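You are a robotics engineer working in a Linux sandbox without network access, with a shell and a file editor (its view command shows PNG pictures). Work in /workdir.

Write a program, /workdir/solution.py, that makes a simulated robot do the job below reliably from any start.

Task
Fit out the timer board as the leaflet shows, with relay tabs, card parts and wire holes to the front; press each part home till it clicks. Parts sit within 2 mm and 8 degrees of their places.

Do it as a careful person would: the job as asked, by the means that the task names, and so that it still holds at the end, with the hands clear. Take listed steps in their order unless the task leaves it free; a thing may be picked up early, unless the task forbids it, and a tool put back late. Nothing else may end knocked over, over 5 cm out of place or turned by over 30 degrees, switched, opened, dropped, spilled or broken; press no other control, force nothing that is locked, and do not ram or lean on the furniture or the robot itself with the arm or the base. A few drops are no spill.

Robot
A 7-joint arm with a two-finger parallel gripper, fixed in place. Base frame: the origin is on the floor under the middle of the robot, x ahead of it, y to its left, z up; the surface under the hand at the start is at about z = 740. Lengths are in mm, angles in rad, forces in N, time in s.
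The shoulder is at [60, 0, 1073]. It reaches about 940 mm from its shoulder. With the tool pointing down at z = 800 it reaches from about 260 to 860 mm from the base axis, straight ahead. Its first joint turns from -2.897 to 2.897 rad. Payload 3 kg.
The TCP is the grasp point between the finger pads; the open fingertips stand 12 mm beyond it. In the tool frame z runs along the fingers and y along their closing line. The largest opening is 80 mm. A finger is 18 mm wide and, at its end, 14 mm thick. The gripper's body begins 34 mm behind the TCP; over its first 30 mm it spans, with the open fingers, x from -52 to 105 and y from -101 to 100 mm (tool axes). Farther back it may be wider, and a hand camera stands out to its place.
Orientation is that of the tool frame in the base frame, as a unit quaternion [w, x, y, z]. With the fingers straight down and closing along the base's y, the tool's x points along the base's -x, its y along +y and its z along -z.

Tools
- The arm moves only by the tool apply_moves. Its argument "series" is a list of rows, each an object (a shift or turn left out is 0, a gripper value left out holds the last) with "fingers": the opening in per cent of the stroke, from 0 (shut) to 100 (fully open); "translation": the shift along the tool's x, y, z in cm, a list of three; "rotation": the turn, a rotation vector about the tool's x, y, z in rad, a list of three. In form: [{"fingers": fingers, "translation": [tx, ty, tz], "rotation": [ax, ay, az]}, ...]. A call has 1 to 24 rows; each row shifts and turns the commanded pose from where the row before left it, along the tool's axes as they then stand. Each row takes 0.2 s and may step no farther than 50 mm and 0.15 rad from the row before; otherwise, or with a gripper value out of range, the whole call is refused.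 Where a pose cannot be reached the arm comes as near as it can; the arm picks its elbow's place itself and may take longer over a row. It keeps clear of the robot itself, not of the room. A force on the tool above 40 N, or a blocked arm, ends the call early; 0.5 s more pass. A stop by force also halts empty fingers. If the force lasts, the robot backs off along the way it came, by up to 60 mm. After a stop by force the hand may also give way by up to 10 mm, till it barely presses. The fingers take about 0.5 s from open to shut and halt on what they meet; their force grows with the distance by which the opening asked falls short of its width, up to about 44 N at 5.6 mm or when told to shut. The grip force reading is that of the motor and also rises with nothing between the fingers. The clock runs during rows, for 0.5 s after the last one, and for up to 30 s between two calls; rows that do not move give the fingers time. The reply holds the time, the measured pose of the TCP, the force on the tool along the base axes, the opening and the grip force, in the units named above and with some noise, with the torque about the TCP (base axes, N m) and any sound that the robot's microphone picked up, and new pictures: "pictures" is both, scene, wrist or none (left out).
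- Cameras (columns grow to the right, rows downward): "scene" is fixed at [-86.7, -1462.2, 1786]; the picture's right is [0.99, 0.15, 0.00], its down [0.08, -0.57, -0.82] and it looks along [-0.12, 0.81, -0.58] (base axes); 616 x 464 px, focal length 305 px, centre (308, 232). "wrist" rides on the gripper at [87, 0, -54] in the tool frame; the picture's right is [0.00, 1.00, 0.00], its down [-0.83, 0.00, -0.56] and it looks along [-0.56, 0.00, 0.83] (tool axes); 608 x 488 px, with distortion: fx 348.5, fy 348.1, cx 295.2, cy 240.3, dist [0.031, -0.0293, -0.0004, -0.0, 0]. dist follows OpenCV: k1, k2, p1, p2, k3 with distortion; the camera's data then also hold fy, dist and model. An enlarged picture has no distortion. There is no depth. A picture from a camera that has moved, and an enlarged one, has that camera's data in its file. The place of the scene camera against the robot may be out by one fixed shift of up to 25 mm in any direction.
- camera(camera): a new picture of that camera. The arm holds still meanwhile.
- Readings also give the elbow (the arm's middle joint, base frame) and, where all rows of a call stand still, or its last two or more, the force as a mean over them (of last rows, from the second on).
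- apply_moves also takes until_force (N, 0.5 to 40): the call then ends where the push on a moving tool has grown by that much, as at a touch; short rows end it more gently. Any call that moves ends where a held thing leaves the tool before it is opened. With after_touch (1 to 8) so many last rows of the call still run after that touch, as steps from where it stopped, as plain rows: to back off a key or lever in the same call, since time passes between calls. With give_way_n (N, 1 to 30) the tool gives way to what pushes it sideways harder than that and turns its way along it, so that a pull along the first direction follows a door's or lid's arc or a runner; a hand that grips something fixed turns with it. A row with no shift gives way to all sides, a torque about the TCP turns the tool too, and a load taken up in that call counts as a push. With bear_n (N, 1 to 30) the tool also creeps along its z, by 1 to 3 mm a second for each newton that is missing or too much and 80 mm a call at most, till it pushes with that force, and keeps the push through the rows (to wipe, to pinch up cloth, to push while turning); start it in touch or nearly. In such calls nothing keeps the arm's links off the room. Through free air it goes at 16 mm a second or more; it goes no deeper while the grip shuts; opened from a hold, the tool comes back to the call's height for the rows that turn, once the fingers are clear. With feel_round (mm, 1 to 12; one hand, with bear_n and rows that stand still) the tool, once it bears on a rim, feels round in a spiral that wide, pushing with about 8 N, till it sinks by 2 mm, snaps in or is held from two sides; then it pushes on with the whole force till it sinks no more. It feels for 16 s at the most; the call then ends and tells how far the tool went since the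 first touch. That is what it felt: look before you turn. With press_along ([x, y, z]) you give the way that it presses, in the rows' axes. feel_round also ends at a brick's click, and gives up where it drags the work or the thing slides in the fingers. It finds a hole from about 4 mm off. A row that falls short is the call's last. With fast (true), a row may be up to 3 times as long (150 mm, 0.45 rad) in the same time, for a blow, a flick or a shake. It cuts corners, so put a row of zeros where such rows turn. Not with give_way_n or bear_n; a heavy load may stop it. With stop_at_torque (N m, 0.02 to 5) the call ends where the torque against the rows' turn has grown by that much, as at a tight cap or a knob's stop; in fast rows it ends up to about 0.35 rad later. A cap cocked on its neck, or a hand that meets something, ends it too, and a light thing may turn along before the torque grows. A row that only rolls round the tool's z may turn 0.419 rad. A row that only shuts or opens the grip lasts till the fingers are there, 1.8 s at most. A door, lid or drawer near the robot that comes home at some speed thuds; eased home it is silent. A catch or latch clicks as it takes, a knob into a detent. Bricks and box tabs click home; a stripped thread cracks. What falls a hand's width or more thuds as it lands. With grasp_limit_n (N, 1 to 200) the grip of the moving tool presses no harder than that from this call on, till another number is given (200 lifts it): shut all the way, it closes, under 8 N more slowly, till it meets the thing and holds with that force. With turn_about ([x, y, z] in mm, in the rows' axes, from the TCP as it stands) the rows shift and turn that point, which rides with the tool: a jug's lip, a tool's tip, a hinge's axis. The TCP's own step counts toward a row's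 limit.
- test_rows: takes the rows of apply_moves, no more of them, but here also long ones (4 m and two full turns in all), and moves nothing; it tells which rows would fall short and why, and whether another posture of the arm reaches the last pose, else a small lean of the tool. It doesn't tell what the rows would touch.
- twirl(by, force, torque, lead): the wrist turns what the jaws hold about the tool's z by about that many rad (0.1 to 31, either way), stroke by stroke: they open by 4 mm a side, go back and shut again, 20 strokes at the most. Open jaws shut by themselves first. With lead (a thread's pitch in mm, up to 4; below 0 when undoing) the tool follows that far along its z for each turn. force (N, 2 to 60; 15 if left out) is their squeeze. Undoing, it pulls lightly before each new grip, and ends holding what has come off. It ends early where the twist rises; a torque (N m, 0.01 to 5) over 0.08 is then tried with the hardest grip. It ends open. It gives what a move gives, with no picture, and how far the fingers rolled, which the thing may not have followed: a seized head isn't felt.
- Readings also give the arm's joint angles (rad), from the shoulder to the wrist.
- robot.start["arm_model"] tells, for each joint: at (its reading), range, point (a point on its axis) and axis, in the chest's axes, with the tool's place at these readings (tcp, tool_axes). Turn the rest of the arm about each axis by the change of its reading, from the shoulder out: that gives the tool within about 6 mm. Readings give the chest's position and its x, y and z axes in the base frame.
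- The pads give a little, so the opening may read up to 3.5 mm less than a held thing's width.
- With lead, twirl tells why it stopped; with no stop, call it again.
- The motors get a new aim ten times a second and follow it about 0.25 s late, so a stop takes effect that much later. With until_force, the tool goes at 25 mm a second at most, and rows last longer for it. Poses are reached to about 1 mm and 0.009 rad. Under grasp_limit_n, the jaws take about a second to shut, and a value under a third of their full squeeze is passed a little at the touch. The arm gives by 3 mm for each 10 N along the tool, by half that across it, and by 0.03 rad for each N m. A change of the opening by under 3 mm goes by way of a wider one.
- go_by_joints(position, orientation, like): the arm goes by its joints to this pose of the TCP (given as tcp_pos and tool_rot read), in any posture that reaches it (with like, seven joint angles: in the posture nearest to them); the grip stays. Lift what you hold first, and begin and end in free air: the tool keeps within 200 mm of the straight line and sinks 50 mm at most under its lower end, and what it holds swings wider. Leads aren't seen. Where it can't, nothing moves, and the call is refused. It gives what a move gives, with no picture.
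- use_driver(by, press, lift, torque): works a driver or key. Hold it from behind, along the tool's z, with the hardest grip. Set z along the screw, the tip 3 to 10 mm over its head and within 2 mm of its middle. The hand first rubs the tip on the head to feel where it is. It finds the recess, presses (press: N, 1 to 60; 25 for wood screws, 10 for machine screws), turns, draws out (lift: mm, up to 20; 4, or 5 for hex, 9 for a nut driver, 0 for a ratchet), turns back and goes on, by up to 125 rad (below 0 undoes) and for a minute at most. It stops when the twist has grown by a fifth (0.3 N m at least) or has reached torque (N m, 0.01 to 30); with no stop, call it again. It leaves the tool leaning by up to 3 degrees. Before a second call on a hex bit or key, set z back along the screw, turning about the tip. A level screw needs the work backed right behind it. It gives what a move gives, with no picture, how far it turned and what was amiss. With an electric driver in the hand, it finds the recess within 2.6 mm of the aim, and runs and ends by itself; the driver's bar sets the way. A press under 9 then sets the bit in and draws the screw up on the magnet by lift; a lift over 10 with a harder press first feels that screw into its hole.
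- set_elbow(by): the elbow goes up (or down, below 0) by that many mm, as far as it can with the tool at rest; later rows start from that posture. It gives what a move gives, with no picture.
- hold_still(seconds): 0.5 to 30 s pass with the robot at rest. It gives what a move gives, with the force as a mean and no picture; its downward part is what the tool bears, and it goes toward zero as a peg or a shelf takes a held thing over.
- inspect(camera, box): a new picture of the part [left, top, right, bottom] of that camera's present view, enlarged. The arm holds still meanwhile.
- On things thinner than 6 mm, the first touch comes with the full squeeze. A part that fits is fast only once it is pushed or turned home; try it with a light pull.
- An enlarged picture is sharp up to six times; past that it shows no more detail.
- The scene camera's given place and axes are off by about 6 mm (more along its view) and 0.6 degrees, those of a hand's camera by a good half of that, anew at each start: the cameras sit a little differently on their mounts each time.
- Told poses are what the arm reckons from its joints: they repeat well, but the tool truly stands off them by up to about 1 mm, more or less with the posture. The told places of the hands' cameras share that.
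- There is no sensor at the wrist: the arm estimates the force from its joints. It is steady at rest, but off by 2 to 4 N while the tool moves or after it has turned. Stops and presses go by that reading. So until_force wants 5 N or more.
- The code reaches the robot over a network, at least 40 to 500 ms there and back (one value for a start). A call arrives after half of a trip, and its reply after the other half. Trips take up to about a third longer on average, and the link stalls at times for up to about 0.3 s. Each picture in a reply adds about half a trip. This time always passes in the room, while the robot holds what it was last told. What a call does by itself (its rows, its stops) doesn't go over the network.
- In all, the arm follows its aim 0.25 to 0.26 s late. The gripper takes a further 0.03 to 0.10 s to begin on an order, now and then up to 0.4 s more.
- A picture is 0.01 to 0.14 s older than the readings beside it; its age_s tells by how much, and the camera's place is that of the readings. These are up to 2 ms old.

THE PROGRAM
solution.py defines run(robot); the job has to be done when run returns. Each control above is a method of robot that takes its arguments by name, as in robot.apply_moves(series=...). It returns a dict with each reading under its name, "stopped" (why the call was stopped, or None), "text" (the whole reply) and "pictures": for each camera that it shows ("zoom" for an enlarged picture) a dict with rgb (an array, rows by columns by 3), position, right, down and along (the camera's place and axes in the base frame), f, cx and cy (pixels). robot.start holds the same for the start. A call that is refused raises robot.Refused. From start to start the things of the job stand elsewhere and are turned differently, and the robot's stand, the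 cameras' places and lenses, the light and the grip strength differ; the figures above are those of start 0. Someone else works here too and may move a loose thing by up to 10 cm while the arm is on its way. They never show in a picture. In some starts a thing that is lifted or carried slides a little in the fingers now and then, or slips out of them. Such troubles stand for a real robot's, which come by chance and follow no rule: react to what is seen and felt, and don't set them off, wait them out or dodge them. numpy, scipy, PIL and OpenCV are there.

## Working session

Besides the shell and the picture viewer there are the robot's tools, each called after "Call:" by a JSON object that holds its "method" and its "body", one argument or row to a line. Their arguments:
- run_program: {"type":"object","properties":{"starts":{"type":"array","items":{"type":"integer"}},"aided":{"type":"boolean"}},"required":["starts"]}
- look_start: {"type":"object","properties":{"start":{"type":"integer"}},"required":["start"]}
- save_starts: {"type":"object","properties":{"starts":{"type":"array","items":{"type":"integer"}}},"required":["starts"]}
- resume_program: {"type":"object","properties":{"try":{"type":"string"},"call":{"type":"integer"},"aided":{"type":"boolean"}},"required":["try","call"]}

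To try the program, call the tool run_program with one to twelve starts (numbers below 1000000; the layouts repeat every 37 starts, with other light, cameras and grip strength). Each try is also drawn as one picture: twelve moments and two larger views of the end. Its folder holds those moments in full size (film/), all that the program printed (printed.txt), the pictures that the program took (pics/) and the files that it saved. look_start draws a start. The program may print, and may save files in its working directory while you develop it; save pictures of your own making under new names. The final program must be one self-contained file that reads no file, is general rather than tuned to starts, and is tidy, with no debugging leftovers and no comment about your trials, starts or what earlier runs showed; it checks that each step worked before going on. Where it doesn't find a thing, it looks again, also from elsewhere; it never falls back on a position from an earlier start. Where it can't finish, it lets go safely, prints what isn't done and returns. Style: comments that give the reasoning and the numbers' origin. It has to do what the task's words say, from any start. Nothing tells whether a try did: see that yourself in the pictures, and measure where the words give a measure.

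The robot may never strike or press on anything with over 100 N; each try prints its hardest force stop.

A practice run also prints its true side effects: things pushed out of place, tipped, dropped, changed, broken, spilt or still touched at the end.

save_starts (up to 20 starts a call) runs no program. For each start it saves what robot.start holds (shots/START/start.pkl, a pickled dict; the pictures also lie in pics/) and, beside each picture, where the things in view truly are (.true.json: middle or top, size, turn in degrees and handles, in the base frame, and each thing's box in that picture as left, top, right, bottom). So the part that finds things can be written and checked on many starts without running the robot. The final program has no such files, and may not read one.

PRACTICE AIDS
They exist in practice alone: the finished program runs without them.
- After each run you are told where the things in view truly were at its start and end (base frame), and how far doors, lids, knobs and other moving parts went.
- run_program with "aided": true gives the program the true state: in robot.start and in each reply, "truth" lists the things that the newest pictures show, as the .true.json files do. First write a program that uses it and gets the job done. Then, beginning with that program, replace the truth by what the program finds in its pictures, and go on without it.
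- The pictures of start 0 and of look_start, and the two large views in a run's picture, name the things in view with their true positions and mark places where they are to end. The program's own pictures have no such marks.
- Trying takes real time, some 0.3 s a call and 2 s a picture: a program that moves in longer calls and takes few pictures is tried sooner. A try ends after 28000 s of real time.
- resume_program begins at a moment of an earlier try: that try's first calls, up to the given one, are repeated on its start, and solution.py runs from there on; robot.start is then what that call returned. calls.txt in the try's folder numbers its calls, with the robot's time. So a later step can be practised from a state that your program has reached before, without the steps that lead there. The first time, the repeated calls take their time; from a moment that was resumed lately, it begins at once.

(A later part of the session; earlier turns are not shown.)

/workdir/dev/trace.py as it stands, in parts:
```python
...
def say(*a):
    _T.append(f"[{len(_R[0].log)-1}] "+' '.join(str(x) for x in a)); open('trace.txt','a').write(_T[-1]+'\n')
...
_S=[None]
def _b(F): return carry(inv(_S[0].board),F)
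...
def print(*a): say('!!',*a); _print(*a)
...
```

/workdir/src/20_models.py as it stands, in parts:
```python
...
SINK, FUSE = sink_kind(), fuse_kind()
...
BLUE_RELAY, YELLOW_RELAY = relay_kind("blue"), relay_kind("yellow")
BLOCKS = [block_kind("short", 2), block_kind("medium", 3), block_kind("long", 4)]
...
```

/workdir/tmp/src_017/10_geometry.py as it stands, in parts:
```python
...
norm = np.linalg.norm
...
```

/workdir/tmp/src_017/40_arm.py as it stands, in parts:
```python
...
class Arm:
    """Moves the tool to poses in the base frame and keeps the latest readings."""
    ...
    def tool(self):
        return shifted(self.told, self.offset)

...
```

Call:
{"method": "run_program", "body": {
  "starts": [24,27,30,34,18,17,1,4,6,8,21,12]
}}

```text
start 24: the program ran to its end; ended at 551 s after 343 calls; force stops 0; side effects: none; picture: runs/019_start24/film.png
truly, at the start (base frame, mm): finned heat sink middle [537.0, 243.0, 753.0], turned 27.0 degrees; red display card middle [364.0, 626.0, 770.0], turned -45.0 degrees; purple logic card middle [400.0, 662.0, 770.0], turned -45.0 degrees; cartridge fuse middle [735.0, 336.0, 756.0], turned -45.0 degrees; cartridge fuse middle [708.0, 309.0, 756.0], turned -45.0 degrees; blue relay middle [336.0, 423.0, 761.0], turned 8.0 degrees; yellow relay middle [437.0, 378.0, 761.0], turned -127.0 degrees; blue relay middle [380.0, 399.0, 761.0], turned -40.0 degrees; red trackball ball middle [736.0, 177.0, 764.0], turned 52.0 degrees; small white dish middle [736.0, 177.0, 750.0], turned 52.0 degrees
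truly, at the end (base frame, mm): finned heat sink middle [614.0, 445.0, 781.0], turned -45.0 degrees; orange push pin middle [593.0, 466.0, 773.0], turned 136.0 degrees; orange push pin middle [636.0, 424.0, 773.0], turned -65.0 degrees; red display card middle [518.0, 555.0, 785.0], turned -45.0 degrees; purple logic card middle [567.0, 507.0, 785.0], turned -45.0 degrees; cartridge fuse middle [550.0, 379.0, 769.0], turned 135.0 degrees; cartridge fuse middle [575.0, 405.0, 769.0], turned -45.0 degrees; blue relay middle [527.0, 473.0, 781.0], turned -45.0 degrees; yellow relay middle [500.0, 500.0, 781.0], turned -45.0 degrees; blue relay middle [473.0, 527.0, 781.0], turned -45.0 degrees; short terminal block middle [433.0, 490.0, 772.0], turned -45.0 degrees; medium terminal block middle [459.0, 465.0, 772.0], turned -45.0 degrees; long terminal block middle [491.0, 432.0, 772.0], turned -45.0 degrees; leaflet middle [775.0, 567.0, 873.0], turned -46.0 degrees; small white dish middle [736.0, 177.0, 750.0], turned 52.0 degrees
All parts are fitted.

start 27: the program ran to its end; ended at 860 s after 406 calls; force stops 0; side effects: none; picture: runs/019_start27/film.png
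truly, at the start (base frame, mm): finned heat sink middle [376.0, 532.0, 753.0], turned -139.0 degrees; orange push pin middle [437.0, 298.0, 751.0], turned 139.0 degrees; orange push pin middle [435.0, 591.0, 751.0], turned 158.0 degrees; red display card middle [329.0, 591.0, 770.0], turned -45.0 degrees; purple logic card middle [365.0, 627.0, 770.0], turned -45.0 degrees; cartridge fuse middle [699.0, 301.0, 756.0], turned -45.0 degrees; cartridge fuse middle [672.0, 274.0, 756.0], turned -45.0 degrees; blue relay middle [318.0, 448.0, 761.0], turned 50.0 degrees; yellow relay middle [396.0, 328.0, 761.0], turned 20.0 degrees; blue relay middle [328.0, 378.0, 761.0], turned -76.0 degrees; short terminal block middle [499.0, 257.0, 751.0], turned -170.0 degrees; medium terminal block middle [748.0, 235.0, 746.0], turned -140.0 degrees; long terminal block middle [808.0, 286.0, 751.0], turned 174.0 degrees
truly, at the end (base frame, mm): finned heat sink middle [579.0, 410.0, 781.0], turned 135.0 degrees; orange push pin middle [558.0, 431.0, 773.0], turned -74.0 degrees; orange push pin middle [600.0, 388.0, 773.0], turned -121.0 degrees; red display card middle [483.0, 520.0, 785.0], turned -45.0 degrees; purple logic card middle [532.0, 472.0, 785.0], turned -45.0 degrees; cartridge fuse middle [514.0, 345.0, 769.0], turned 135.0 degrees; cartridge fuse middle [539.0, 370.0, 769.0], turned -45.0 degrees; blue relay middle [438.0, 492.0, 781.0], turned -45.0 degrees; yellow relay middle [465.0, 465.0, 781.0], turned -45.0 degrees; blue relay middle [492.0, 438.0, 781.0], turned -45.0 degrees; short terminal block middle [398.0, 455.0, 772.0], turned -45.0 degrees; medium terminal block middle [424.0, 429.0, 772.0], turned -45.0 degrees; long terminal block middle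 [456.0, 397.0, 772.0], turned -45.0 degrees; leaflet middle [613.0, 625.0, 873.0], turned -40.0 degrees
yellow relay: it isn't where it was
All parts are fitted.

start 30: the program ran to its end; ended at 619 s after 347 calls; force stops 0; side effects: none; picture: runs/019_start30/film.png
truly, at the start (base frame, mm): finned heat sink middle [575.0, 183.0, 753.0], turned 152.0 degrees; orange push pin middle [388.0, 287.0, 751.0], turned 147.0 degrees; orange push pin middle [460.0, 498.0, 751.0], turned 108.0 degrees; red display card middle [400.0, 520.0, 770.0], turned -45.0 degrees; purple logic card middle [436.0, 556.0, 770.0], turned -45.0 degrees; cartridge fuse middle [770.0, 230.0, 756.0], turned -45.0 degrees; cartridge fuse middle [743.0, 203.0, 756.0], turned -45.0 degrees; blue relay middle [409.0, 351.0, 761.0], turned 34.0 degrees; yellow relay middle [501.0, 224.0, 761.0], turned -2.0 degrees; blue relay middle [402.0, 408.0, 761.0], turned -48.0 degrees; short terminal block middle [755.0, 349.0, 751.0], turned 34.0 degrees; long terminal block middle [825.0, 325.0, 751.0], turned -96.0 degrees
truly, at the end (base frame, mm): finned heat sink middle [650.0, 339.0, 781.0], turned 135.0 degrees; orange push pin middle [671.0, 318.0, 773.0], turned -30.0 degrees; orange push pin middle [629.0, 360.0, 773.0], turned -89.0 degrees; red display card middle [553.0, 449.0, 785.0], turned -45.0 degrees; purple logic card middle [602.0, 401.0, 785.0], turned -45.0 degrees; cartridge fuse middle [585.0, 274.0, 769.0], turned -45.0 degrees; cartridge fuse middle [610.0, 299.0, 769.0], turned 135.0 degrees; blue relay middle [562.0, 367.0, 781.0], turned -44.0 degrees; yellow relay middle [535.0, 394.0, 781.0], turned -45.0 degrees; blue relay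 middle [508.0, 421.0, 781.0], turned -45.0 degrees; short terminal block middle [469.0, 384.0, 772.0], turned -45.0 degrees; medium terminal block middle [494.0, 358.0, 772.0], turned -45.0 degrees; long terminal block middle [527.0, 326.0, 772.0], turned -45.0 degrees; leaflet middle [629.0, 569.0, 873.0], turned -44.0 degrees; red trackball ball middle [765.0, 58.0, 764.0], turned 43.0 degrees; small white dish middle [765.0, 58.0, 750.0], turned 43.0 degrees
heat sink: no click, 2.7 mm short
All parts are fitted.

start 34: the program ran to its end; ended at 845 s after 502 calls; force stops 0; side effects: none; picture: runs/019_start34/film.png
truly, at the start (base frame, mm): finned heat sink middle [579.0, 269.0, 753.0], turned 6.0 degrees; red display card middle [435.0, 626.0, 770.0], turned -45.0 degrees; purple logic card middle [471.0, 662.0, 770.0], turned -45.0 degrees; cartridge fuse middle [805.0, 336.0, 756.0], turned -45.0 degrees; cartridge fuse middle [779.0, 309.0, 756.0], turned -45.0 degrees; blue relay middle [416.0, 468.0, 761.0], turned -31.0 degrees; yellow relay middle [502.0, 344.0, 761.0], turned 65.0 degrees; blue relay middle [499.0, 430.0, 761.0], turned -38.0 degrees; long terminal block middle [622.0, 212.0, 751.0], turned -87.0 degrees
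truly, at the end (base frame, mm): finned heat sink middle [685.0, 445.0, 781.0], turned -45.0 degrees; orange push pin middle [664.0, 466.0, 773.0], turned -19.0 degrees; orange push pin middle [706.0, 424.0, 773.0], turned -44.0 degrees; red display card middle [589.0, 555.0, 785.0], turned -45.0 degrees; purple logic card middle [638.0, 507.0, 785.0], turned -45.0 degrees; cartridge fuse middle [620.0, 379.0, 769.0], turned -45.0 degrees; cartridge fuse middle [646.0, 405.0, 769.0], turned 135.0 degrees; blue relay middle [597.0, 473.0, 781.0], turned -45.0 degrees; yellow relay middle [571.0, 500.0, 781.0], turned -44.0 degrees; blue relay middle [544.0, 527.0, 781.0], turned -45.0 degrees; short terminal block middle [504.0, 490.0, 772.0], turned -45.0 degrees; medium terminal block middle [530.0, 465.0, 772.0], turned -45.0 degrees; long terminal block middle [562.0, 432.0, 772.0], turned -45.0 degrees; leaflet middle [782.0, 619.0, 873.0], turned -45.0 degrees; red trackball ball middle [828.0, 197.0, 764.0], turned 32.0 degrees
heat sink: it didn't come up with the hand
All parts are fitted.

start 18: the program ran to its end; ended at 698 s after 388 calls; force stops 0; side effects: none; picture: runs/019_start18/film.png
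truly, at the start (base frame, mm): finned heat sink middle [591.0, 128.0, 753.0], turned 34.0 degrees; orange push pin middle [447.0, 440.0, 751.0], turned 46.0 degrees; orange push pin middle [404.0, 468.0, 756.0], turned -120.0 degrees; red display card middle [435.0, 484.0, 770.0], turned -45.0 degrees; purple logic card middle [471.0, 521.0, 770.0], turned -45.0 degrees; cartridge fuse middle [805.0, 194.0, 756.0], turned -45.0 degrees; cartridge fuse middle [779.0, 168.0, 756.0], turned -45.0 degrees; blue relay middle [409.0, 289.0, 761.0], turned -67.0 degrees; yellow relay middle [512.0, 185.0, 761.0], turned 161.0 degrees; blue relay middle [482.0, 253.0, 761.0], turned -75.0 degrees; short terminal block middle [836.0, 88.0, 751.0], turned 52.0 degrees; long terminal block middle [682.0, 163.0, 751.0], turned -89.0 degrees
truly, at the end (base frame, mm): finned heat sink middle [685.0, 303.0, 781.0], turned 135.0 degrees; orange push pin middle [706.0, 282.0, 773.0], turned -165.0 degrees; orange push pin middle [664.0, 325.0, 773.0], turned 149.0 degrees; red display card middle [589.0, 414.0, 785.0], turned -45.0 degrees; purple logic card middle [638.0, 366.0, 785.0], turned -45.0 degrees; cartridge fuse middle [620.0, 238.0, 769.0], turned -45.0 degrees; cartridge fuse middle [646.0, 263.0, 769.0], turned 135.0 degrees; blue relay middle [597.0, 332.0, 781.0], turned -45.0 degrees; yellow relay middle [571.0, 358.0, 781.0], turned -45.0 degrees; blue relay middle [544.0, 385.0, 781.0], turned -45.0 degrees; short terminal block middle [504.0, 349.0, 772.0], turned -44.0 degrees; medium terminal block middle [530.0, 323.0, 772.0], turned -45.0 degrees; long terminal block middle [562.0, 291.0, 772.0], turned -45.0 degrees; leaflet middle [728.0, 521.0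, 873.0], turned -48.0 degrees; red trackball ball middle [797.0, 23.0, 764.0], turned 27.0 degrees; small white dish middle [797.0, 23.0, 750.0], turned 27.0 degrees
All parts are fitted.

start 17: the program ran to its end; ended at 773 s after 465 calls; force stops 0; side effects: none; picture: runs/019_start17/film.png
truly, at the start (base frame, mm): finned heat sink middle [441.0, 280.0, 753.0], turned -113.0 degrees; orange push pin middle [369.0, 723.0, 751.0], turned -12.0 degrees; orange push pin middle [360.0, 636.0, 760.0], turned -48.0 degrees; red display card middle [188.0, 732.0, 770.0], turned -45.0 degrees; purple logic card middle [224.0, 768.0, 770.0], turned -45.0 degrees; cartridge fuse middle [558.0, 442.0, 756.0], turned -45.0 degrees; cartridge fuse middle [531.0, 415.0, 756.0], turned -45.0 degrees; blue relay middle [101.0, 606.0, 761.0], turned -166.0 degrees; yellow relay middle [245.0, 474.0, 761.0], turned 73.0 degrees; blue relay middle [145.0, 577.0, 761.0], turned 13.0 degrees; short terminal block middle [319.0, 459.0, 751.0], turned 152.0 degrees; medium terminal block middle [388.0, 344.0, 751.0], turned 62.0 degrees; long terminal block middle [543.0, 521.0, 751.0], turned 120.0 degrees; red trackball ball middle [577.0, 277.0, 764.0], turned 49.0 degrees; small white dish middle [577.0, 277.0, 750.0], turned 49.0 degrees; leaflet middle [548.0, 724.0, 873.0], turned -45.0 degrees
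truly, at the end (base frame, mm): finned heat sink middle [438.0, 551.0, 781.0], turned -45.0 degrees; orange push pin middle [417.0, 572.0, 773.0], turned -104.0 degrees; orange push pin middle [459.0, 530.0, 773.0], turned -31.0 degrees; red display card middle [341.0, 661.0, 785.0], turned -45.0 degrees; purple logic card middle [390.0, 614.0, 785.0], turned -45.0 degrees; cartridge fuse middle [372.0, 486.0, 769.0], turned -45.0 degrees; cartridge fuse middle [398.0, 512.0, 769.0], turned 135.0 degrees; blue relay middle [350.0, 579.0, 781.0], turned -44.0 degrees; yellow relay middle [323.0, 606.0, 781.0], turned -45.0 degrees; blue relay middle [296.0, 633.0, 781.0], turned -45.0 degrees; short terminal block middle [257.0, 596.0, 772.0], turned -45.0 degrees; medium terminal block middle [282.0, 571.0, 772.0], turned -45.0 degrees; long terminal block middle [315.0, 538.0, 772.0], turned -45.0 degrees; leaflet middle [548.0, 724.0, 873.0], turned -45.0 degrees
medium terminal block: it isn't where it was
All parts are fitted.

start 1: the program ran to its end; ended at 690 s after 375 calls; force stops 0; side effects: none; picture: runs/019_start1/film.png
truly, at the start (base frame, mm): finned heat sink middle [530.0, 273.0, 753.0], turned -130.0 degrees; orange push pin middle [570.0, 451.0, 760.0], turned 73.0 degrees; orange push pin middle [393.0, 414.0, 751.0], turned 47.0 degrees; red display card middle [364.0, 626.0, 770.0], turned -45.0 degrees; purple logic card middle [400.0, 662.0, 770.0], turned -45.0 degrees; cartridge fuse middle [735.0, 336.0, 756.0], turned -45.0 degrees; cartridge fuse middle [708.0, 309.0, 756.0], turned -45.0 degrees; blue relay middle [298.0, 491.0, 761.0], turned 68.0 degrees; yellow relay middle [378.0, 464.0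, 761.0], turned -119.0 degrees; blue relay middle [503.0, 361.0, 761.0], turned -84.0 degrees; short terminal block middle [407.0, 352.0, 751.0], turned 35.0 degrees; medium terminal block middle [596.0, 309.0, 751.0], turned 95.0 degrees; long terminal block middle [691.0, 420.0, 751.0], turned -136.0 degrees
truly, at the end (base frame, mm): finned heat sink middle [614.0, 445.0, 781.0], turned 135.0 degrees; orange push pin middle [593.0, 466.0, 773.0], turned -17.0 degrees; orange push pin middle [636.0, 424.0, 773.0], turned 30.0 degrees; red display card middle [518.0, 555.0, 785.0], turned -45.0 degrees; purple logic card middle [567.0, 507.0, 785.0], turned -45.0 degrees; cartridge fuse middle [549.0, 380.0, 769.0], turned -45.0 degrees; cartridge fuse middle [575.0, 405.0, 769.0], turned -45.0 degrees; blue relay middle [527.0, 473.0, 781.0], turned -45.0 degrees; yellow relay middle [500.0, 500.0, 781.0], turned -45.0 degrees; blue relay middle [473.0, 527.0, 781.0], turned -45.0 degrees; short terminal block middle [433.0, 490.0, 772.0], turned -45.0 degrees; medium terminal block middle [459.0, 465.0, 772.0], turned -45.0 degrees; long terminal block middle [491.0, 432.0, 772.0], turned -45.0 degrees; leaflet middle [695.0, 641.0, 873.0], turned -45.0 degrees; red trackball ball middle [699.0, 155.0, 764.0], turned 30.0 degrees; small white dish middle [699.0, 155.0, 750.0], turned 30.0 degrees
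All parts are fitted.

start 4: the program ran to its end; ended at 684 s after 360 calls; force stops 0; side effects: none; picture: runs/019_start4/film.png
truly, at the start (base frame, mm): finned heat sink middle [835.0, 141.0, 753.0], turned 11.0 degrees; orange push pin middle [424.0, 652.0, 751.0], turned -167.0 degrees; orange push pin middle [597.0, 276.0, 760.0], turned -129.0 degrees; red display card middle [364.0, 484.0, 770.0], turned -45.0 degrees; purple logic card middle [400.0, 521.0, 770.0], turned -45.0 degrees; cartridge fuse middle [735.0, 194.0, 756.0], turned -45.0 degrees; cartridge fuse middle [708.0, 168.0, 756.0], turned -45.0 degrees; blue relay middle [303.0, 375.0, 761.0], turned -9.0 degrees; yellow relay middle [508.0, 192.0, 761.0], turned 22.0 degrees; blue relay middle [432.0, 241.0, 761.0], turned -38.0 degrees; short terminal block middle [617.0, 391.0, 751.0], turned 117.0 degrees; medium terminal block middle [683.0, 259.0, 751.0], turned 114.0 degrees; long terminal block middle [641.0, -15.0, 751.0], turned 19.0 degrees; leaflet middle [681.0, 504.0, 873.0], turned -46.0 degrees
truly, at the end (base frame, mm): finned heat sink middle [614.0, 304.0, 781.0], turned -45.0 degrees; orange push pin middle [636.0, 282.0, 773.0], turned -152.0 degrees; orange push pin middle [593.0, 325.0, 773.0], turned 143.0 degrees; red display card middle [518.0, 413.0, 785.0], turned -45.0 degrees; purple logic card middle [567.0, 366.0, 785.0], turned -45.0 degrees; cartridge fuse middle [550.0, 238.0, 769.0], turned 135.0 degrees; cartridge fuse middle [575.0, 264.0, 769.0], turned -45.0 degrees; blue relay middle [527.0, 332.0, 781.0], turned -45.0 degrees; yellow relay middle [500.0, 359.0, 781.0], turned -45.0 degrees; blue relay middle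 [473.0, 385.0, 781.0], turned -45.0 degrees; short terminal block middle [433.0, 349.0, 772.0], turned -45.0 degrees; medium terminal block middle [459.0, 323.0, 772.0], turned -45.0 degrees; long terminal block middle [491.0, 291.0, 772.0], turned -45.0 degrees; leaflet middle [681.0, 504.0, 873.0], turned -46.0 degrees; red trackball ball middle [726.0, 8.0, 764.0], turned 50.0 degrees
medium terminal block: no click, -0.1 mm short
All parts are fitted.

start 6: the program ran to its end; ended at 745 s after 417 calls; force stops 0; side effects: none; picture: runs/019_start6/film.png
truly, at the start (base frame, mm): finned heat sink middle [583.0, 279.0, 753.0], turned -54.0 degrees; orange push pin middle [403.0, 461.0, 751.0], turned -139.0 degrees; orange push pin middle [598.0, 534.0, 760.0], turned 155.0 degrees; red display card middle [470.0, 591.0, 770.0], turned -45.0 degrees; purple logic card middle [507.0, 627.0, 770.0], turned -45.0 degrees; cartridge fuse middle [841.0, 301.0, 756.0], turned -45.0 degrees; cartridge fuse middle [814.0, 274.0, 756.0], turned -45.0 degrees; blue relay middle [464.0, 467.0, 761.0], turned -38.0 degrees; yellow relay middle [546.0, 391.0, 761.0], turned 71.0 degrees; blue relay middle [436.0, 426.0, 761.0], turned -111.0 degrees; short terminal block middle [494.0, 331.0, 751.0], turned -110.0 degrees; long terminal block middle [639.0, 556.0, 751.0], turned 151.0 degrees
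truly, at the end (base frame, mm): finned heat sink middle [720.0, 409.0, 781.0], turned -45.0 degrees; orange push pin middle [742.0, 388.0, 773.0], turned -151.0 degrees; orange push pin middle [699.0, 431.0, 773.0], turned 62.0 degrees; red display card middle [624.0, 520.0, 785.0], turned -45.0 degrees; purple logic card middle [673.0, 472.0, 785.0], turned -45.0 degrees; cartridge fuse middle [655.0, 345.0, 769.0], turned 135.0 degrees; cartridge fuse middle [681.0, 370.0, 769.0], turned 135.0 degrees; blue relay middle [579.0, 492.0, 781.0], turned -45.0 degrees; yellow relay middle [606.0, 465.0, 781.0], turned -45.0 degrees; blue relay middle [633.0, 438.0, 781.0], turned -45.0 degrees; short terminal block middle [540.0, 455.0, 772.0], turned -45.0 degrees; medium terminal block middle [565.0, 429.0, 772.0], turned -45.0 degrees; long terminal block middle [598.0, 397.0, 772.0], turned -45.0 degrees; leaflet middle [853.0, 531.0, 873.0], turned -42.0 degrees
All parts are fitted.

start 8: the program ran to its end; ended at 771 s after 380 calls; force stops 0; side effects: none; picture: runs/019_start8/film.png
truly, at the start (base frame, mm): finned heat sink middle [527.0, -301.0, 753.0], turned 22.0 degrees; orange push pin middle [624.0, -96.0, 760.0], turned -114.0 degrees; orange push pin middle [536.0, -141.0, 751.0], turned -113.0 degrees; red display card middle [650.0, 85.0, 770.0], turned -90.0 degrees; purple logic card middle [701.0, 85.0, 770.0], turned -90.0 degrees; cartridge fuse middle [707.0, -382.0, 756.0], turned -90.0 degrees; cartridge fuse middle [669.0, -382.0, 756.0], turned -90.0 degrees; blue relay middle [523.0, 5.0, 761.0], turned 105.0 degrees; yellow relay middle [540.0, -182.0, 761.0], turned -41.0 degrees; blue relay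 middle [555.0, -45.0, 761.0], turned -5.0 degrees; short terminal block middle [778.0, -355.0, 751.0], turned -23.0 degrees
truly, at the end (base frame, mm): finned heat sink middle [699.0, -220.0, 781.0], turned -90.0 degrees; orange push pin middle [699.0, -190.0, 773.0], turned 160.0 degrees; orange push pin middle [699.0, -250.0, 773.0], turned -107.0 degrees; red display card middle [708.0, -74.0, 785.0], turned -90.0 degrees; purple logic card middle [710.0, -142.0, 785.0], turned -90.0 degrees; cartridge fuse middle [607.0, -220.0, 769.0], turned -90.0 degrees; cartridge fuse middle [643.0, -220.0, 769.0], turned 90.0 degrees; blue relay middle [657.0, -138.0, 781.0], turned -90.0 degrees; yellow relay middle [657.0, -100.0, 781.0], turned -90.0 degrees; blue relay middle [657.0, -62.0, 781.0], turned -90.0 degrees; short terminal block middle [603.0, -60.0, 772.0], turned -90.0 degrees; medium terminal block middle [603.0, -96.0, 772.0], turned -90.0 degrees; long terminal block middle [603.0, -142.0, 772.0], turned -90.0 degrees; leaflet middle [877.0, -94.0, 873.0], turned -92.0 degrees; red trackball ball middle [553.0, -503.0, 764.0], turned -11.0 degrees
All parts are fitted.

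start 21: the program ran to its end; ended at 613 s after 390 calls; force stops 0; side effects: none; picture: runs/019_start21/film.png
truly, at the start (base frame, mm): finned heat sink middle [543.0, 230.0, 753.0], turned 122.0 degrees; orange push pin middle [519.0, 436.0, 760.0], turned 57.0 degrees; orange push pin middle [351.0, 470.0, 751.0], turned 176.0 degrees; red display card middle [329.0, 661.0, 770.0], turned -45.0 degrees; purple logic card middle [365.0, 697.0, 770.0], turned -45.0 degrees; cartridge fuse middle [699.0, 371.0, 756.0], turned -45.0 degrees; cartridge fuse middle [672.0, 344.0, 756.0], turned -45.0 degrees; blue relay middle [384.0, 415.0, 761.0], turned -28.0 degrees; yellow relay middle [464.0, 307.0, 761.0], turned -72.0 degrees; blue relay middle [319.0, 515.0, 761.0], turned -51.0 degrees; short terminal block middle [633.0, 527.0, 751.0], turned 116.0 degrees; medium terminal block middle [601.0, 363.0, 751.0], turned 50.0 degrees; long terminal block middle [733.0, 405.0, 751.0], turned -109.0 degrees; red trackball ball middle [678.0, 177.0, 764.0], turned 53.0 degrees
truly, at the end (base frame, mm): finned heat sink middle [579.0, 480.0, 781.0], turned 135.0 degrees; orange push pin middle [558.0, 501.0, 773.0], turned -32.0 degrees; orange push pin middle [600.0, 459.0, 773.0], turned -169.0 degrees; red display card middle [483.0, 590.0, 785.0], turned -45.0 degrees; purple logic card middle [531.0, 542.0, 785.0], turned -45.0 degrees; cartridge fuse middle [514.0, 415.0, 769.0], turned -45.0 degrees; cartridge fuse middle [540.0, 440.0, 769.0], turned 135.0 degrees; blue relay middle [492.0, 508.0, 781.0], turned -44.0 degrees; yellow relay middle [465.0, 535.0, 781.0], turned -45.0 degrees; blue relay middle [438.0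, 562.0, 781.0], turned -46.0 degrees; short terminal block middle [398.0, 525.0, 772.0], turned -45.0 degrees; medium terminal block middle [424.0, 500.0, 772.0], turned -45.0 degrees; long terminal block middle [456.0, 467.0, 772.0], turned -45.0 degrees; leaflet middle [671.0, 667.0, 873.0], turned -45.0 degrees
All parts are fitted.

start 12: the program ran to its end; ended at 963 s after 456 calls; force stops 0; side effects: none; picture: runs/019_start12/film.png
truly, at the start (base frame, mm): finned heat sink middle [542.0, 139.0, 753.0], turned 143.0 degrees; orange push pin middle [279.0, 535.0, 751.0], turned -141.0 degrees; orange push pin middle [402.0, 203.0, 751.0], turned -65.0 degrees; red display card middle [400.0, 449.0, 770.0], turned -45.0 degrees; purple logic card middle [436.0, 485.0, 770.0], turned -45.0 degrees; cartridge fuse middle [770.0, 159.0, 756.0], turned -45.0 degrees; cartridge fuse middle [743.0, 132.0, 756.0], turned -45.0 degrees; blue relay middle [383.0, 300.0, 761.0], turned -141.0 degrees; yellow relay middle [481.0, 244.0, 761.0], turned 31.0 degrees; blue relay middle [474.0, 185.0, 761.0], turned -97.0 degrees; medium terminal block middle [653.0, 371.0, 751.0], turned 114.0 degrees; long terminal block middle [706.0, 309.0, 751.0], turned -95.0 degrees
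truly, at the end (base frame, mm): finned heat sink middle [650.0, 268.0, 781.0], turned -45.0 degrees; orange push pin middle [671.0, 247.0, 773.0], turned 151.0 degrees; orange push pin middle [629.0, 289.0, 773.0], turned -62.0 degrees; red display card middle [553.0, 378.0, 785.0], turned -45.0 degrees; purple logic card middle [602.0, 331.0, 785.0], turned -45.0 degrees; cartridge fuse middle [585.0, 203.0, 769.0], turned -45.0 degrees; cartridge fuse middle [611.0, 228.0, 769.0], turned -45.0 degrees; blue relay middle [508.0, 350.0, 781.0], turned -45.0 degrees; yellow relay middle [535.0, 323.0, 781.0], turned -45.0 degrees; blue relay middle [562.0, 296.0, 781.0], turned -45.0 degrees; short terminal block middle [469.0, 313.0, 772.0], turned -45.0 degrees; medium terminal block middle [494.0, 288.0, 772.0], turned -45.0 degrees; long terminal block middle [527.0, 255.0, 772.0], turned -45.0 degrees; leaflet middle [729.0, 469.0, 873.0], turned -44.0 degrees; red trackball ball middle [796.0, 18.0, 764.0], turned 35.0 degrees
heat sink: the arm stopped on its way (stopped in row 7: the held thing left the tool; the commanded pose is now the measured one)
All parts are fitted.
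```

```bash
cd /workdir && grep -B4 -A5 '!! medium' runs/019_start4/trace.txt | cut -c1-200; grep -B4 -A4 '!! heat' runs/019_start30/trace.txt | cut -c1-200; grep -B3 -A4 '!! heat' runs/019_start34/trace.txt | cut -c1-200; cat dev/calls.py
```

```text
[305]   HOME board 0.68 [0.  0.1 0.3] pushes 2 dz 0.2 snap
[305] MOVE medium terminal block own 0.4 final w 13 [ 0.  0. 25.] pick h -21 lean 1 put h -180 lean 0 cpu 0
[316]   picked share 0.82 [ 0.3 -0.5  0.2] gap 12.2 q [ 0.8  0.8 -0.4  1.7  0.5  0.7  1.3]
[319]   in hand [0.57, 0.56, 0.56, 0.33] [ 0.1  0.1 -0. ] [ 0.  -0.4 -0. ]
[327] !! medium terminal block: no click, -0.1 mm short
[330]   in hand [0.52, 0.51, 0.52, 0.32] [ 0.1  0.  -0.1] [-0.  -0.1  0. ]
[339]   HOME board 0.87 [ 0.   0.  -0.1] pushes 1 dz 0.0 snap
[339] MOVE long terminal block own 0.1 final w 13 [ 0.   0.  23.5] pick h 64 lean 0 put h 0 lean 0 cpu 0
[349]   picked share 0.96 [-0.3 -0.  -0.3] gap 12.2 q [ 0.3  0.6 -0.3  2.1  0.3  0.5 -0.6]
[351]   in hand [0.65, 0.66, 0.37, 0.64] [-0.7  0.2 -0.1] [-0. -0.  0.]
[71] bearings [572.3 357.9 740.1] leaflet [-107.6   95.4    0. ] yaw 1 tilt 0 parts 14 missing [] cpu 29
[71] MOVE heat sink own 0.1 final w 36 [ 0.  0. 22.] pick h 17 lean 0 put h 0 lean 0 cpu 9
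[82]   picked share 0.78 [ 0.8 -0.   0.8] gap 35.7 q [ 0.6  0.5 -0.2  2.2  0.3  0.4  0.6]
[84]   in hand [0.75, 0.75, 0.75, 0.62] [ 0.   0.  -0.1] [-0.   0.3 -0. ]
[91] !! heat sink: no click, 2.7 mm short
[94]   in hand [0.73, 0.73, 0.73, 0.61] [ 0. -0. -0.] [0. 0. 0.]
[101]   HOME board 0.85 [-0.3 -0.3 -0.1] pushes 1 dz 0.2 
[101] MOVE push pin own 0.4 final w 13 [ 0.   0.  26.5] pick h -164 lean 1 put h 0 lean 0 cpu 0
[109]   picked share 0.83 [-0.3 -0.3  0.1] gap 11.8 q [ 0.6  0.7  0.3  1.8 -0.4  0.6 -1.5]
[71] bearings [605.3 463.9 739.6] leaflet [ 15.3 138.8   0. ] yaw 0 tilt 0 parts 14 missing [] cpu 30
[71] MOVE medium terminal block own 2.6 ROUGH to [  65.  -125.1   -0.3] yaw 49 tilt 1 w 26 [ 0.7 -0.8 21.4] pick h 90 lean 10 put h -180 lean 10 cpu 12
[90] examine lime [0.71] medium terminal block [-62.1  98.7   0.3] yaw -47 tilt 1
[90] !! heat sink: it didn't come up with the hand
[90] MOVE short terminal block own 0.0 to [-335.  -100.    -0.4] yaw 0 tilt 0 w 15.24 [-0.  -1.6 21.3] pick h 83 lean 15 put h 90 lean 15 cpu 7
[103]   picked share 0.60 [-0.3  0.4 -0.1] gap 14.3 q [ 1.   1.2 -0.1  1.   0.   0.7  0.3]
[106]   in hand [0.56, 0.55, 0.45, 0.56] [ 0.2  0.2 -0. ] [ 0.  -0.6  0. ]
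[114] examine lime [0.8] short terminal block [-335.1  -99.9    0. ] yaw -0 tilt 1
exec(open('dev/load.py').read())
run,a,b=sys.argv[1],int(sys.argv[2]),int(sys.argv[3])
L=pickle.load(open(f'runs/{run}/log.pkl','rb')); B=pickle.load(open(f'runs/{run}/scene.pkl','rb'))['board']
np.set_printoptions(precision=1)
for i in range(a,min(b+1,len(L))):
    n,k,r=L[i]
    if 'tcp_pos' not in r or n in('inspect','camera'): print(i,n,r['tag']); continue
    print(i,n[:5],len(k.get('series',[])),{x:y for x,y in k.items() if x not in('series','pictures')} or '',carry(inv(B),r['tcp_pos']),'F',np.array(r['force'])@B[:3,:3],'gap',r['finger_gap'],r.get('heard') or '',(r['stopped'] or '')[:70])
```

```bash
cd /workdir && ./py dev/calls.py 019_start4 320 339 | cut -c1-200; echo; ./py dev/calls.py 019_start30 85 101 | cut -c1-200; echo;  ./py dev/calls.py 019_start34 76 88 | cut -c1-200; grep "medium" runs/019_start34/trace.txt | cut -c1-200
```

```text
320 camera press
321 apply 1  [-53.5 -54.   58.3] F [ 2.2 -4.9 -2.1] gap 12.2  
322 apply 1  [-53.8 -54.1  58.2] F [ 3.3 -5.4 -1.9] gap 12.2  
323 apply 1  [-53.9 -53.8  57. ] F [ 3.5 -5.7 -2.2] gap 12.2  
324 apply 1  [-52.8 -54.1  57.2] F [ 3.6 -4.9 -2.6] gap 12.2  
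325 apply 21 {'until_force': 21} [-53.5 -53.9  44.6] F [-1.6 -1.2  0.9] gap 12.2  stopped in row 19: the force on the tool changed by as much as was ask
326 apply 19 {'until_force': 30} [-53.5 -53.6  44.6] F [-1.3 -2.1  1. ] gap 12.2  stopped in row 11: the force on the tool changed by as much as was ask
327 apply 2  [-53.6 -53.6  44.7] F [-0.1  0.1  0.2] gap 12.2  
328 apply 8  [-53.3 -54.4  66.5] F [1.1 0.6 0.5] gap 12.2  
329 apply 6  [-53.1 -53.4  67. ] F [ 0.4 -0.8  0.4] gap 12.2  
330 inspect hand medium terminal block
331 camera press
332 apply 1  [-52.9 -54.2  58.2] F [-0.6 -0.7 -0.1] gap 12.2  
333 apply 1  [-53.9 -54.3  58.2] F [ 0.4  0.1 -0.7] gap 12.2  
334 apply 1  [-54.  -54.4  58.1] F [ 0.8  0.8 -0.5] gap 12.2  
335 apply 1  [-54.  -53.3  57. ] F [0.1 0.1 0.1] gap 12.2  
336 apply 21 {'until_force': 21} [-53.8 -53.8  44.7] F [ 0.6 -1.   1. ] gap 12.2 snap stopped in row 19: the force on the tool changed by as much as was ask
337 apply 2  [-53.8 -53.8  44.7] F [-0.1 -1.3  0.9] gap 12.2  
338 apply 1  [-53.6 -53.9  44.7] F [0.6 0.1 0. ] gap 19.2  
339 apply 4  [-53.9 -53.6  74. ] F [0.9 0.1 0.7] gap 19.2  

85 camera press
86 apply 1  [69.6 41.5 63.6] F [-0.9  0.4 -2.2] gap 35.7  
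87 apply 1  [69.3 41.1 62.1] F [-0.   0.6 -2.8] gap 35.7  
88 apply 1  [69.3 41.1 63. ] F [-0.5  0.6 -2.6] gap 35.7  
89 apply 1  [70.3 41.9 62.4] F [-1.2  0.8 -2.1] gap 35.7  
90 apply 21 {'until_force': 9} [70.2 41.5 52.3] F [-0.8 -0.2  0.1] gap 35.7  stopped in row 13: the force on the tool changed by as much as was ask
91 apply 2  [70.2 41.5 52.4] F [-0.8  0.4 -0.7] gap 35.7  
92 apply 7  [70.4 41.7 72. ] F [ 1.8  1.3 -0.3] gap 35.7  
93 apply 6  [69.4 41.7 72. ] F [ 2.5 -0.1 -0.1] gap 35.7  
94 inspect hand heat sink
95 camera press
96 apply 1  [69.7 41.9 62.5] F [1.6 0.1 0.2] gap 35.7  
97 apply 1  [69.5 41.5 62.8] F [ 1.5 -0.3  0. ] gap 35.7  
98 apply 21 {'until_force': 9} [69.4 41.7 50.2] F [0.1 0.8 1.2] gap 35.7  stopped in row 16: the force on the tool changed by as much as was ask
99 apply 2  [69.4 41.1 50.2] F [0.1 0.7 0.8] gap 35.7  
100 apply 1  [69.4 41.1 50.2] F [0.4 1.1 0.3] gap 41.7  
101 apply 4  [69.5 41.2 79.7] F [-1.6  1.3 -1.4] gap 41.7  

76 apply 1  [-61.1  97.2  40.8] F [2.1 0.  1.4] gap 32.1  
77 apply 1  [-61.2  97.3  41. ] F [1.9 0.4 1.1] gap 32.1  
78 apply 8 {'until_force': 8} [-61.   98.2  21.5] F [-0.4 -0.7  0.9] gap 32.1  
79 apply 1  [-61.1  97.3  21.7] F [-1.4 -1.   0. ] gap 32.1  
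80 apply 1  [-62.4  97.2  22.1] F [-0.1 -1.5 -0.1] gap 32.1  
81 apply 1  [-61.   97.1  21.7] F [-0.2 -0.9  1.1] gap 32.1  
82 apply 1  [-61.1  97.2  21.9] F [-0.6 -1.1  1.3] gap 32.1  
83 apply 1  [-60.9  97.3  21.5] F [-1.2 -0.5  3.7] gap 24.6  
84 apply 6 {'until_force': 25} [-61.3  97.6  41.4] F [ 1.  -0.4 -1.1] gap 0.0  
85 apply 1  [-61.3  97.5  41.2] F [ 0.9 -1.2 -0.9] gap 31.9  
86 apply 4  [-62.   97.4  71.1] F [ 1.4  0.4 -1.7] gap 31.9  
87 apply 5  [-61.4  43.9 124.2] F [-0.4  0.6 -0.8] gap 31.9  
88 inspect examine short terminal block
[27] examine lime [0.68] medium terminal block [-61.8  97.9   0.3] yaw -41 tilt 1
[71] MOVE medium terminal block own 2.6 ROUGH to [  65.  -125.1   -0.3] yaw 49 tilt 1 w 26 [ 0.7 -0.8 21.4] pick h 90 lean 10 put h -180 lean 10 cpu 12
[90] examine lime [0.71] medium terminal block [-62.1  98.7   0.3] yaw -47 tilt 1
[114] MOVE medium terminal block own 2.7 ROUGH to [  64.8 -124.9   -0.3] yaw 43 tilt 1 w 25 [ 1.  -0.8 23.4] pick h -90 lean 10 put h 0 lean 10 cpu 12
[137] examine lime [0.68] medium terminal block [  59.  -124.4   -0.5] yaw -0 tilt 1
[459] MOVE medium terminal block own 0.1 final w 13 [ 0.   0.  23.5] pick h -0 lean 1 put h 0 lean 0 cpu 0
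```

```bash
cd /workdir && cat > dev/drop.py <<'E'
# stress hook: lets some parts fall on the way
import os as _os
_rng=np.random.default_rng(int.from_bytes(_os.urandom(4),'little'))
_todrop=[SINK,[BLUE_RELAY,YELLOW_RELAY][_rng.integers(2)],BLOCKS[_rng.integers(3)]]
if _rng.random()<.5: _todrop.append(BLOCKS[_rng.integers(3)])
_follow=Arm.follow
def _follow2(s,path,opening=None,rest=0,picture=False,**o):
    sc=_S[0]
    if sc and sc.held and sc.held.kind in _todrop and len(path)>9 and not o and norm((path[-1]-path[0])[:2,3])>40:
        _todrop.remove(sc.held.kind); k=int(_rng.uniform(.15,.9)*len(path)); r=_follow(s,path[:k])
        if r: return r
        _follow(s,path[k:k+1],opening=s.gap+10); _follow(s,[],opening=0,rest=3); say('DROPPED',sc.held.kind.name,_b(s.tool[:3,3]))
        s.aim=s.tool; return 'dropped by the hook'
    return _follow(s,path,opening,rest,picture,**o)
Arm.follow=_follow2
E
./build "$(cat dev/drop.py)"; cat > dev/sum.py <<'E'
import sys,glob,re
for f in sorted(glob.glob(f'runs/{sys.argv[1]}_*/trace.txt'),key=lambda f:int(re.search(r'start(\d+)',f)[1])):
    print('==',f.split('/')[1]); L=open(f).read().split('\n'); show=0
    for l in L:
        l=re.sub(r' +',' ',l).replace('terminal block','blk').replace('the arm stopped on its way','stop')
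        if 'DROPPED' in l: show=1
        if 'HOME' in l: show=0
        if '!!' in l and 'hook' not in l and 'All parts' not in l or 'DROPPED' in l or show and ('examine' in l or 'MOVE' in l and 'final' not in l): print('  ',l[:int(sys.argv[2]) if len(sys.argv)>2 else 130])
E
```

```text
(no output)
```

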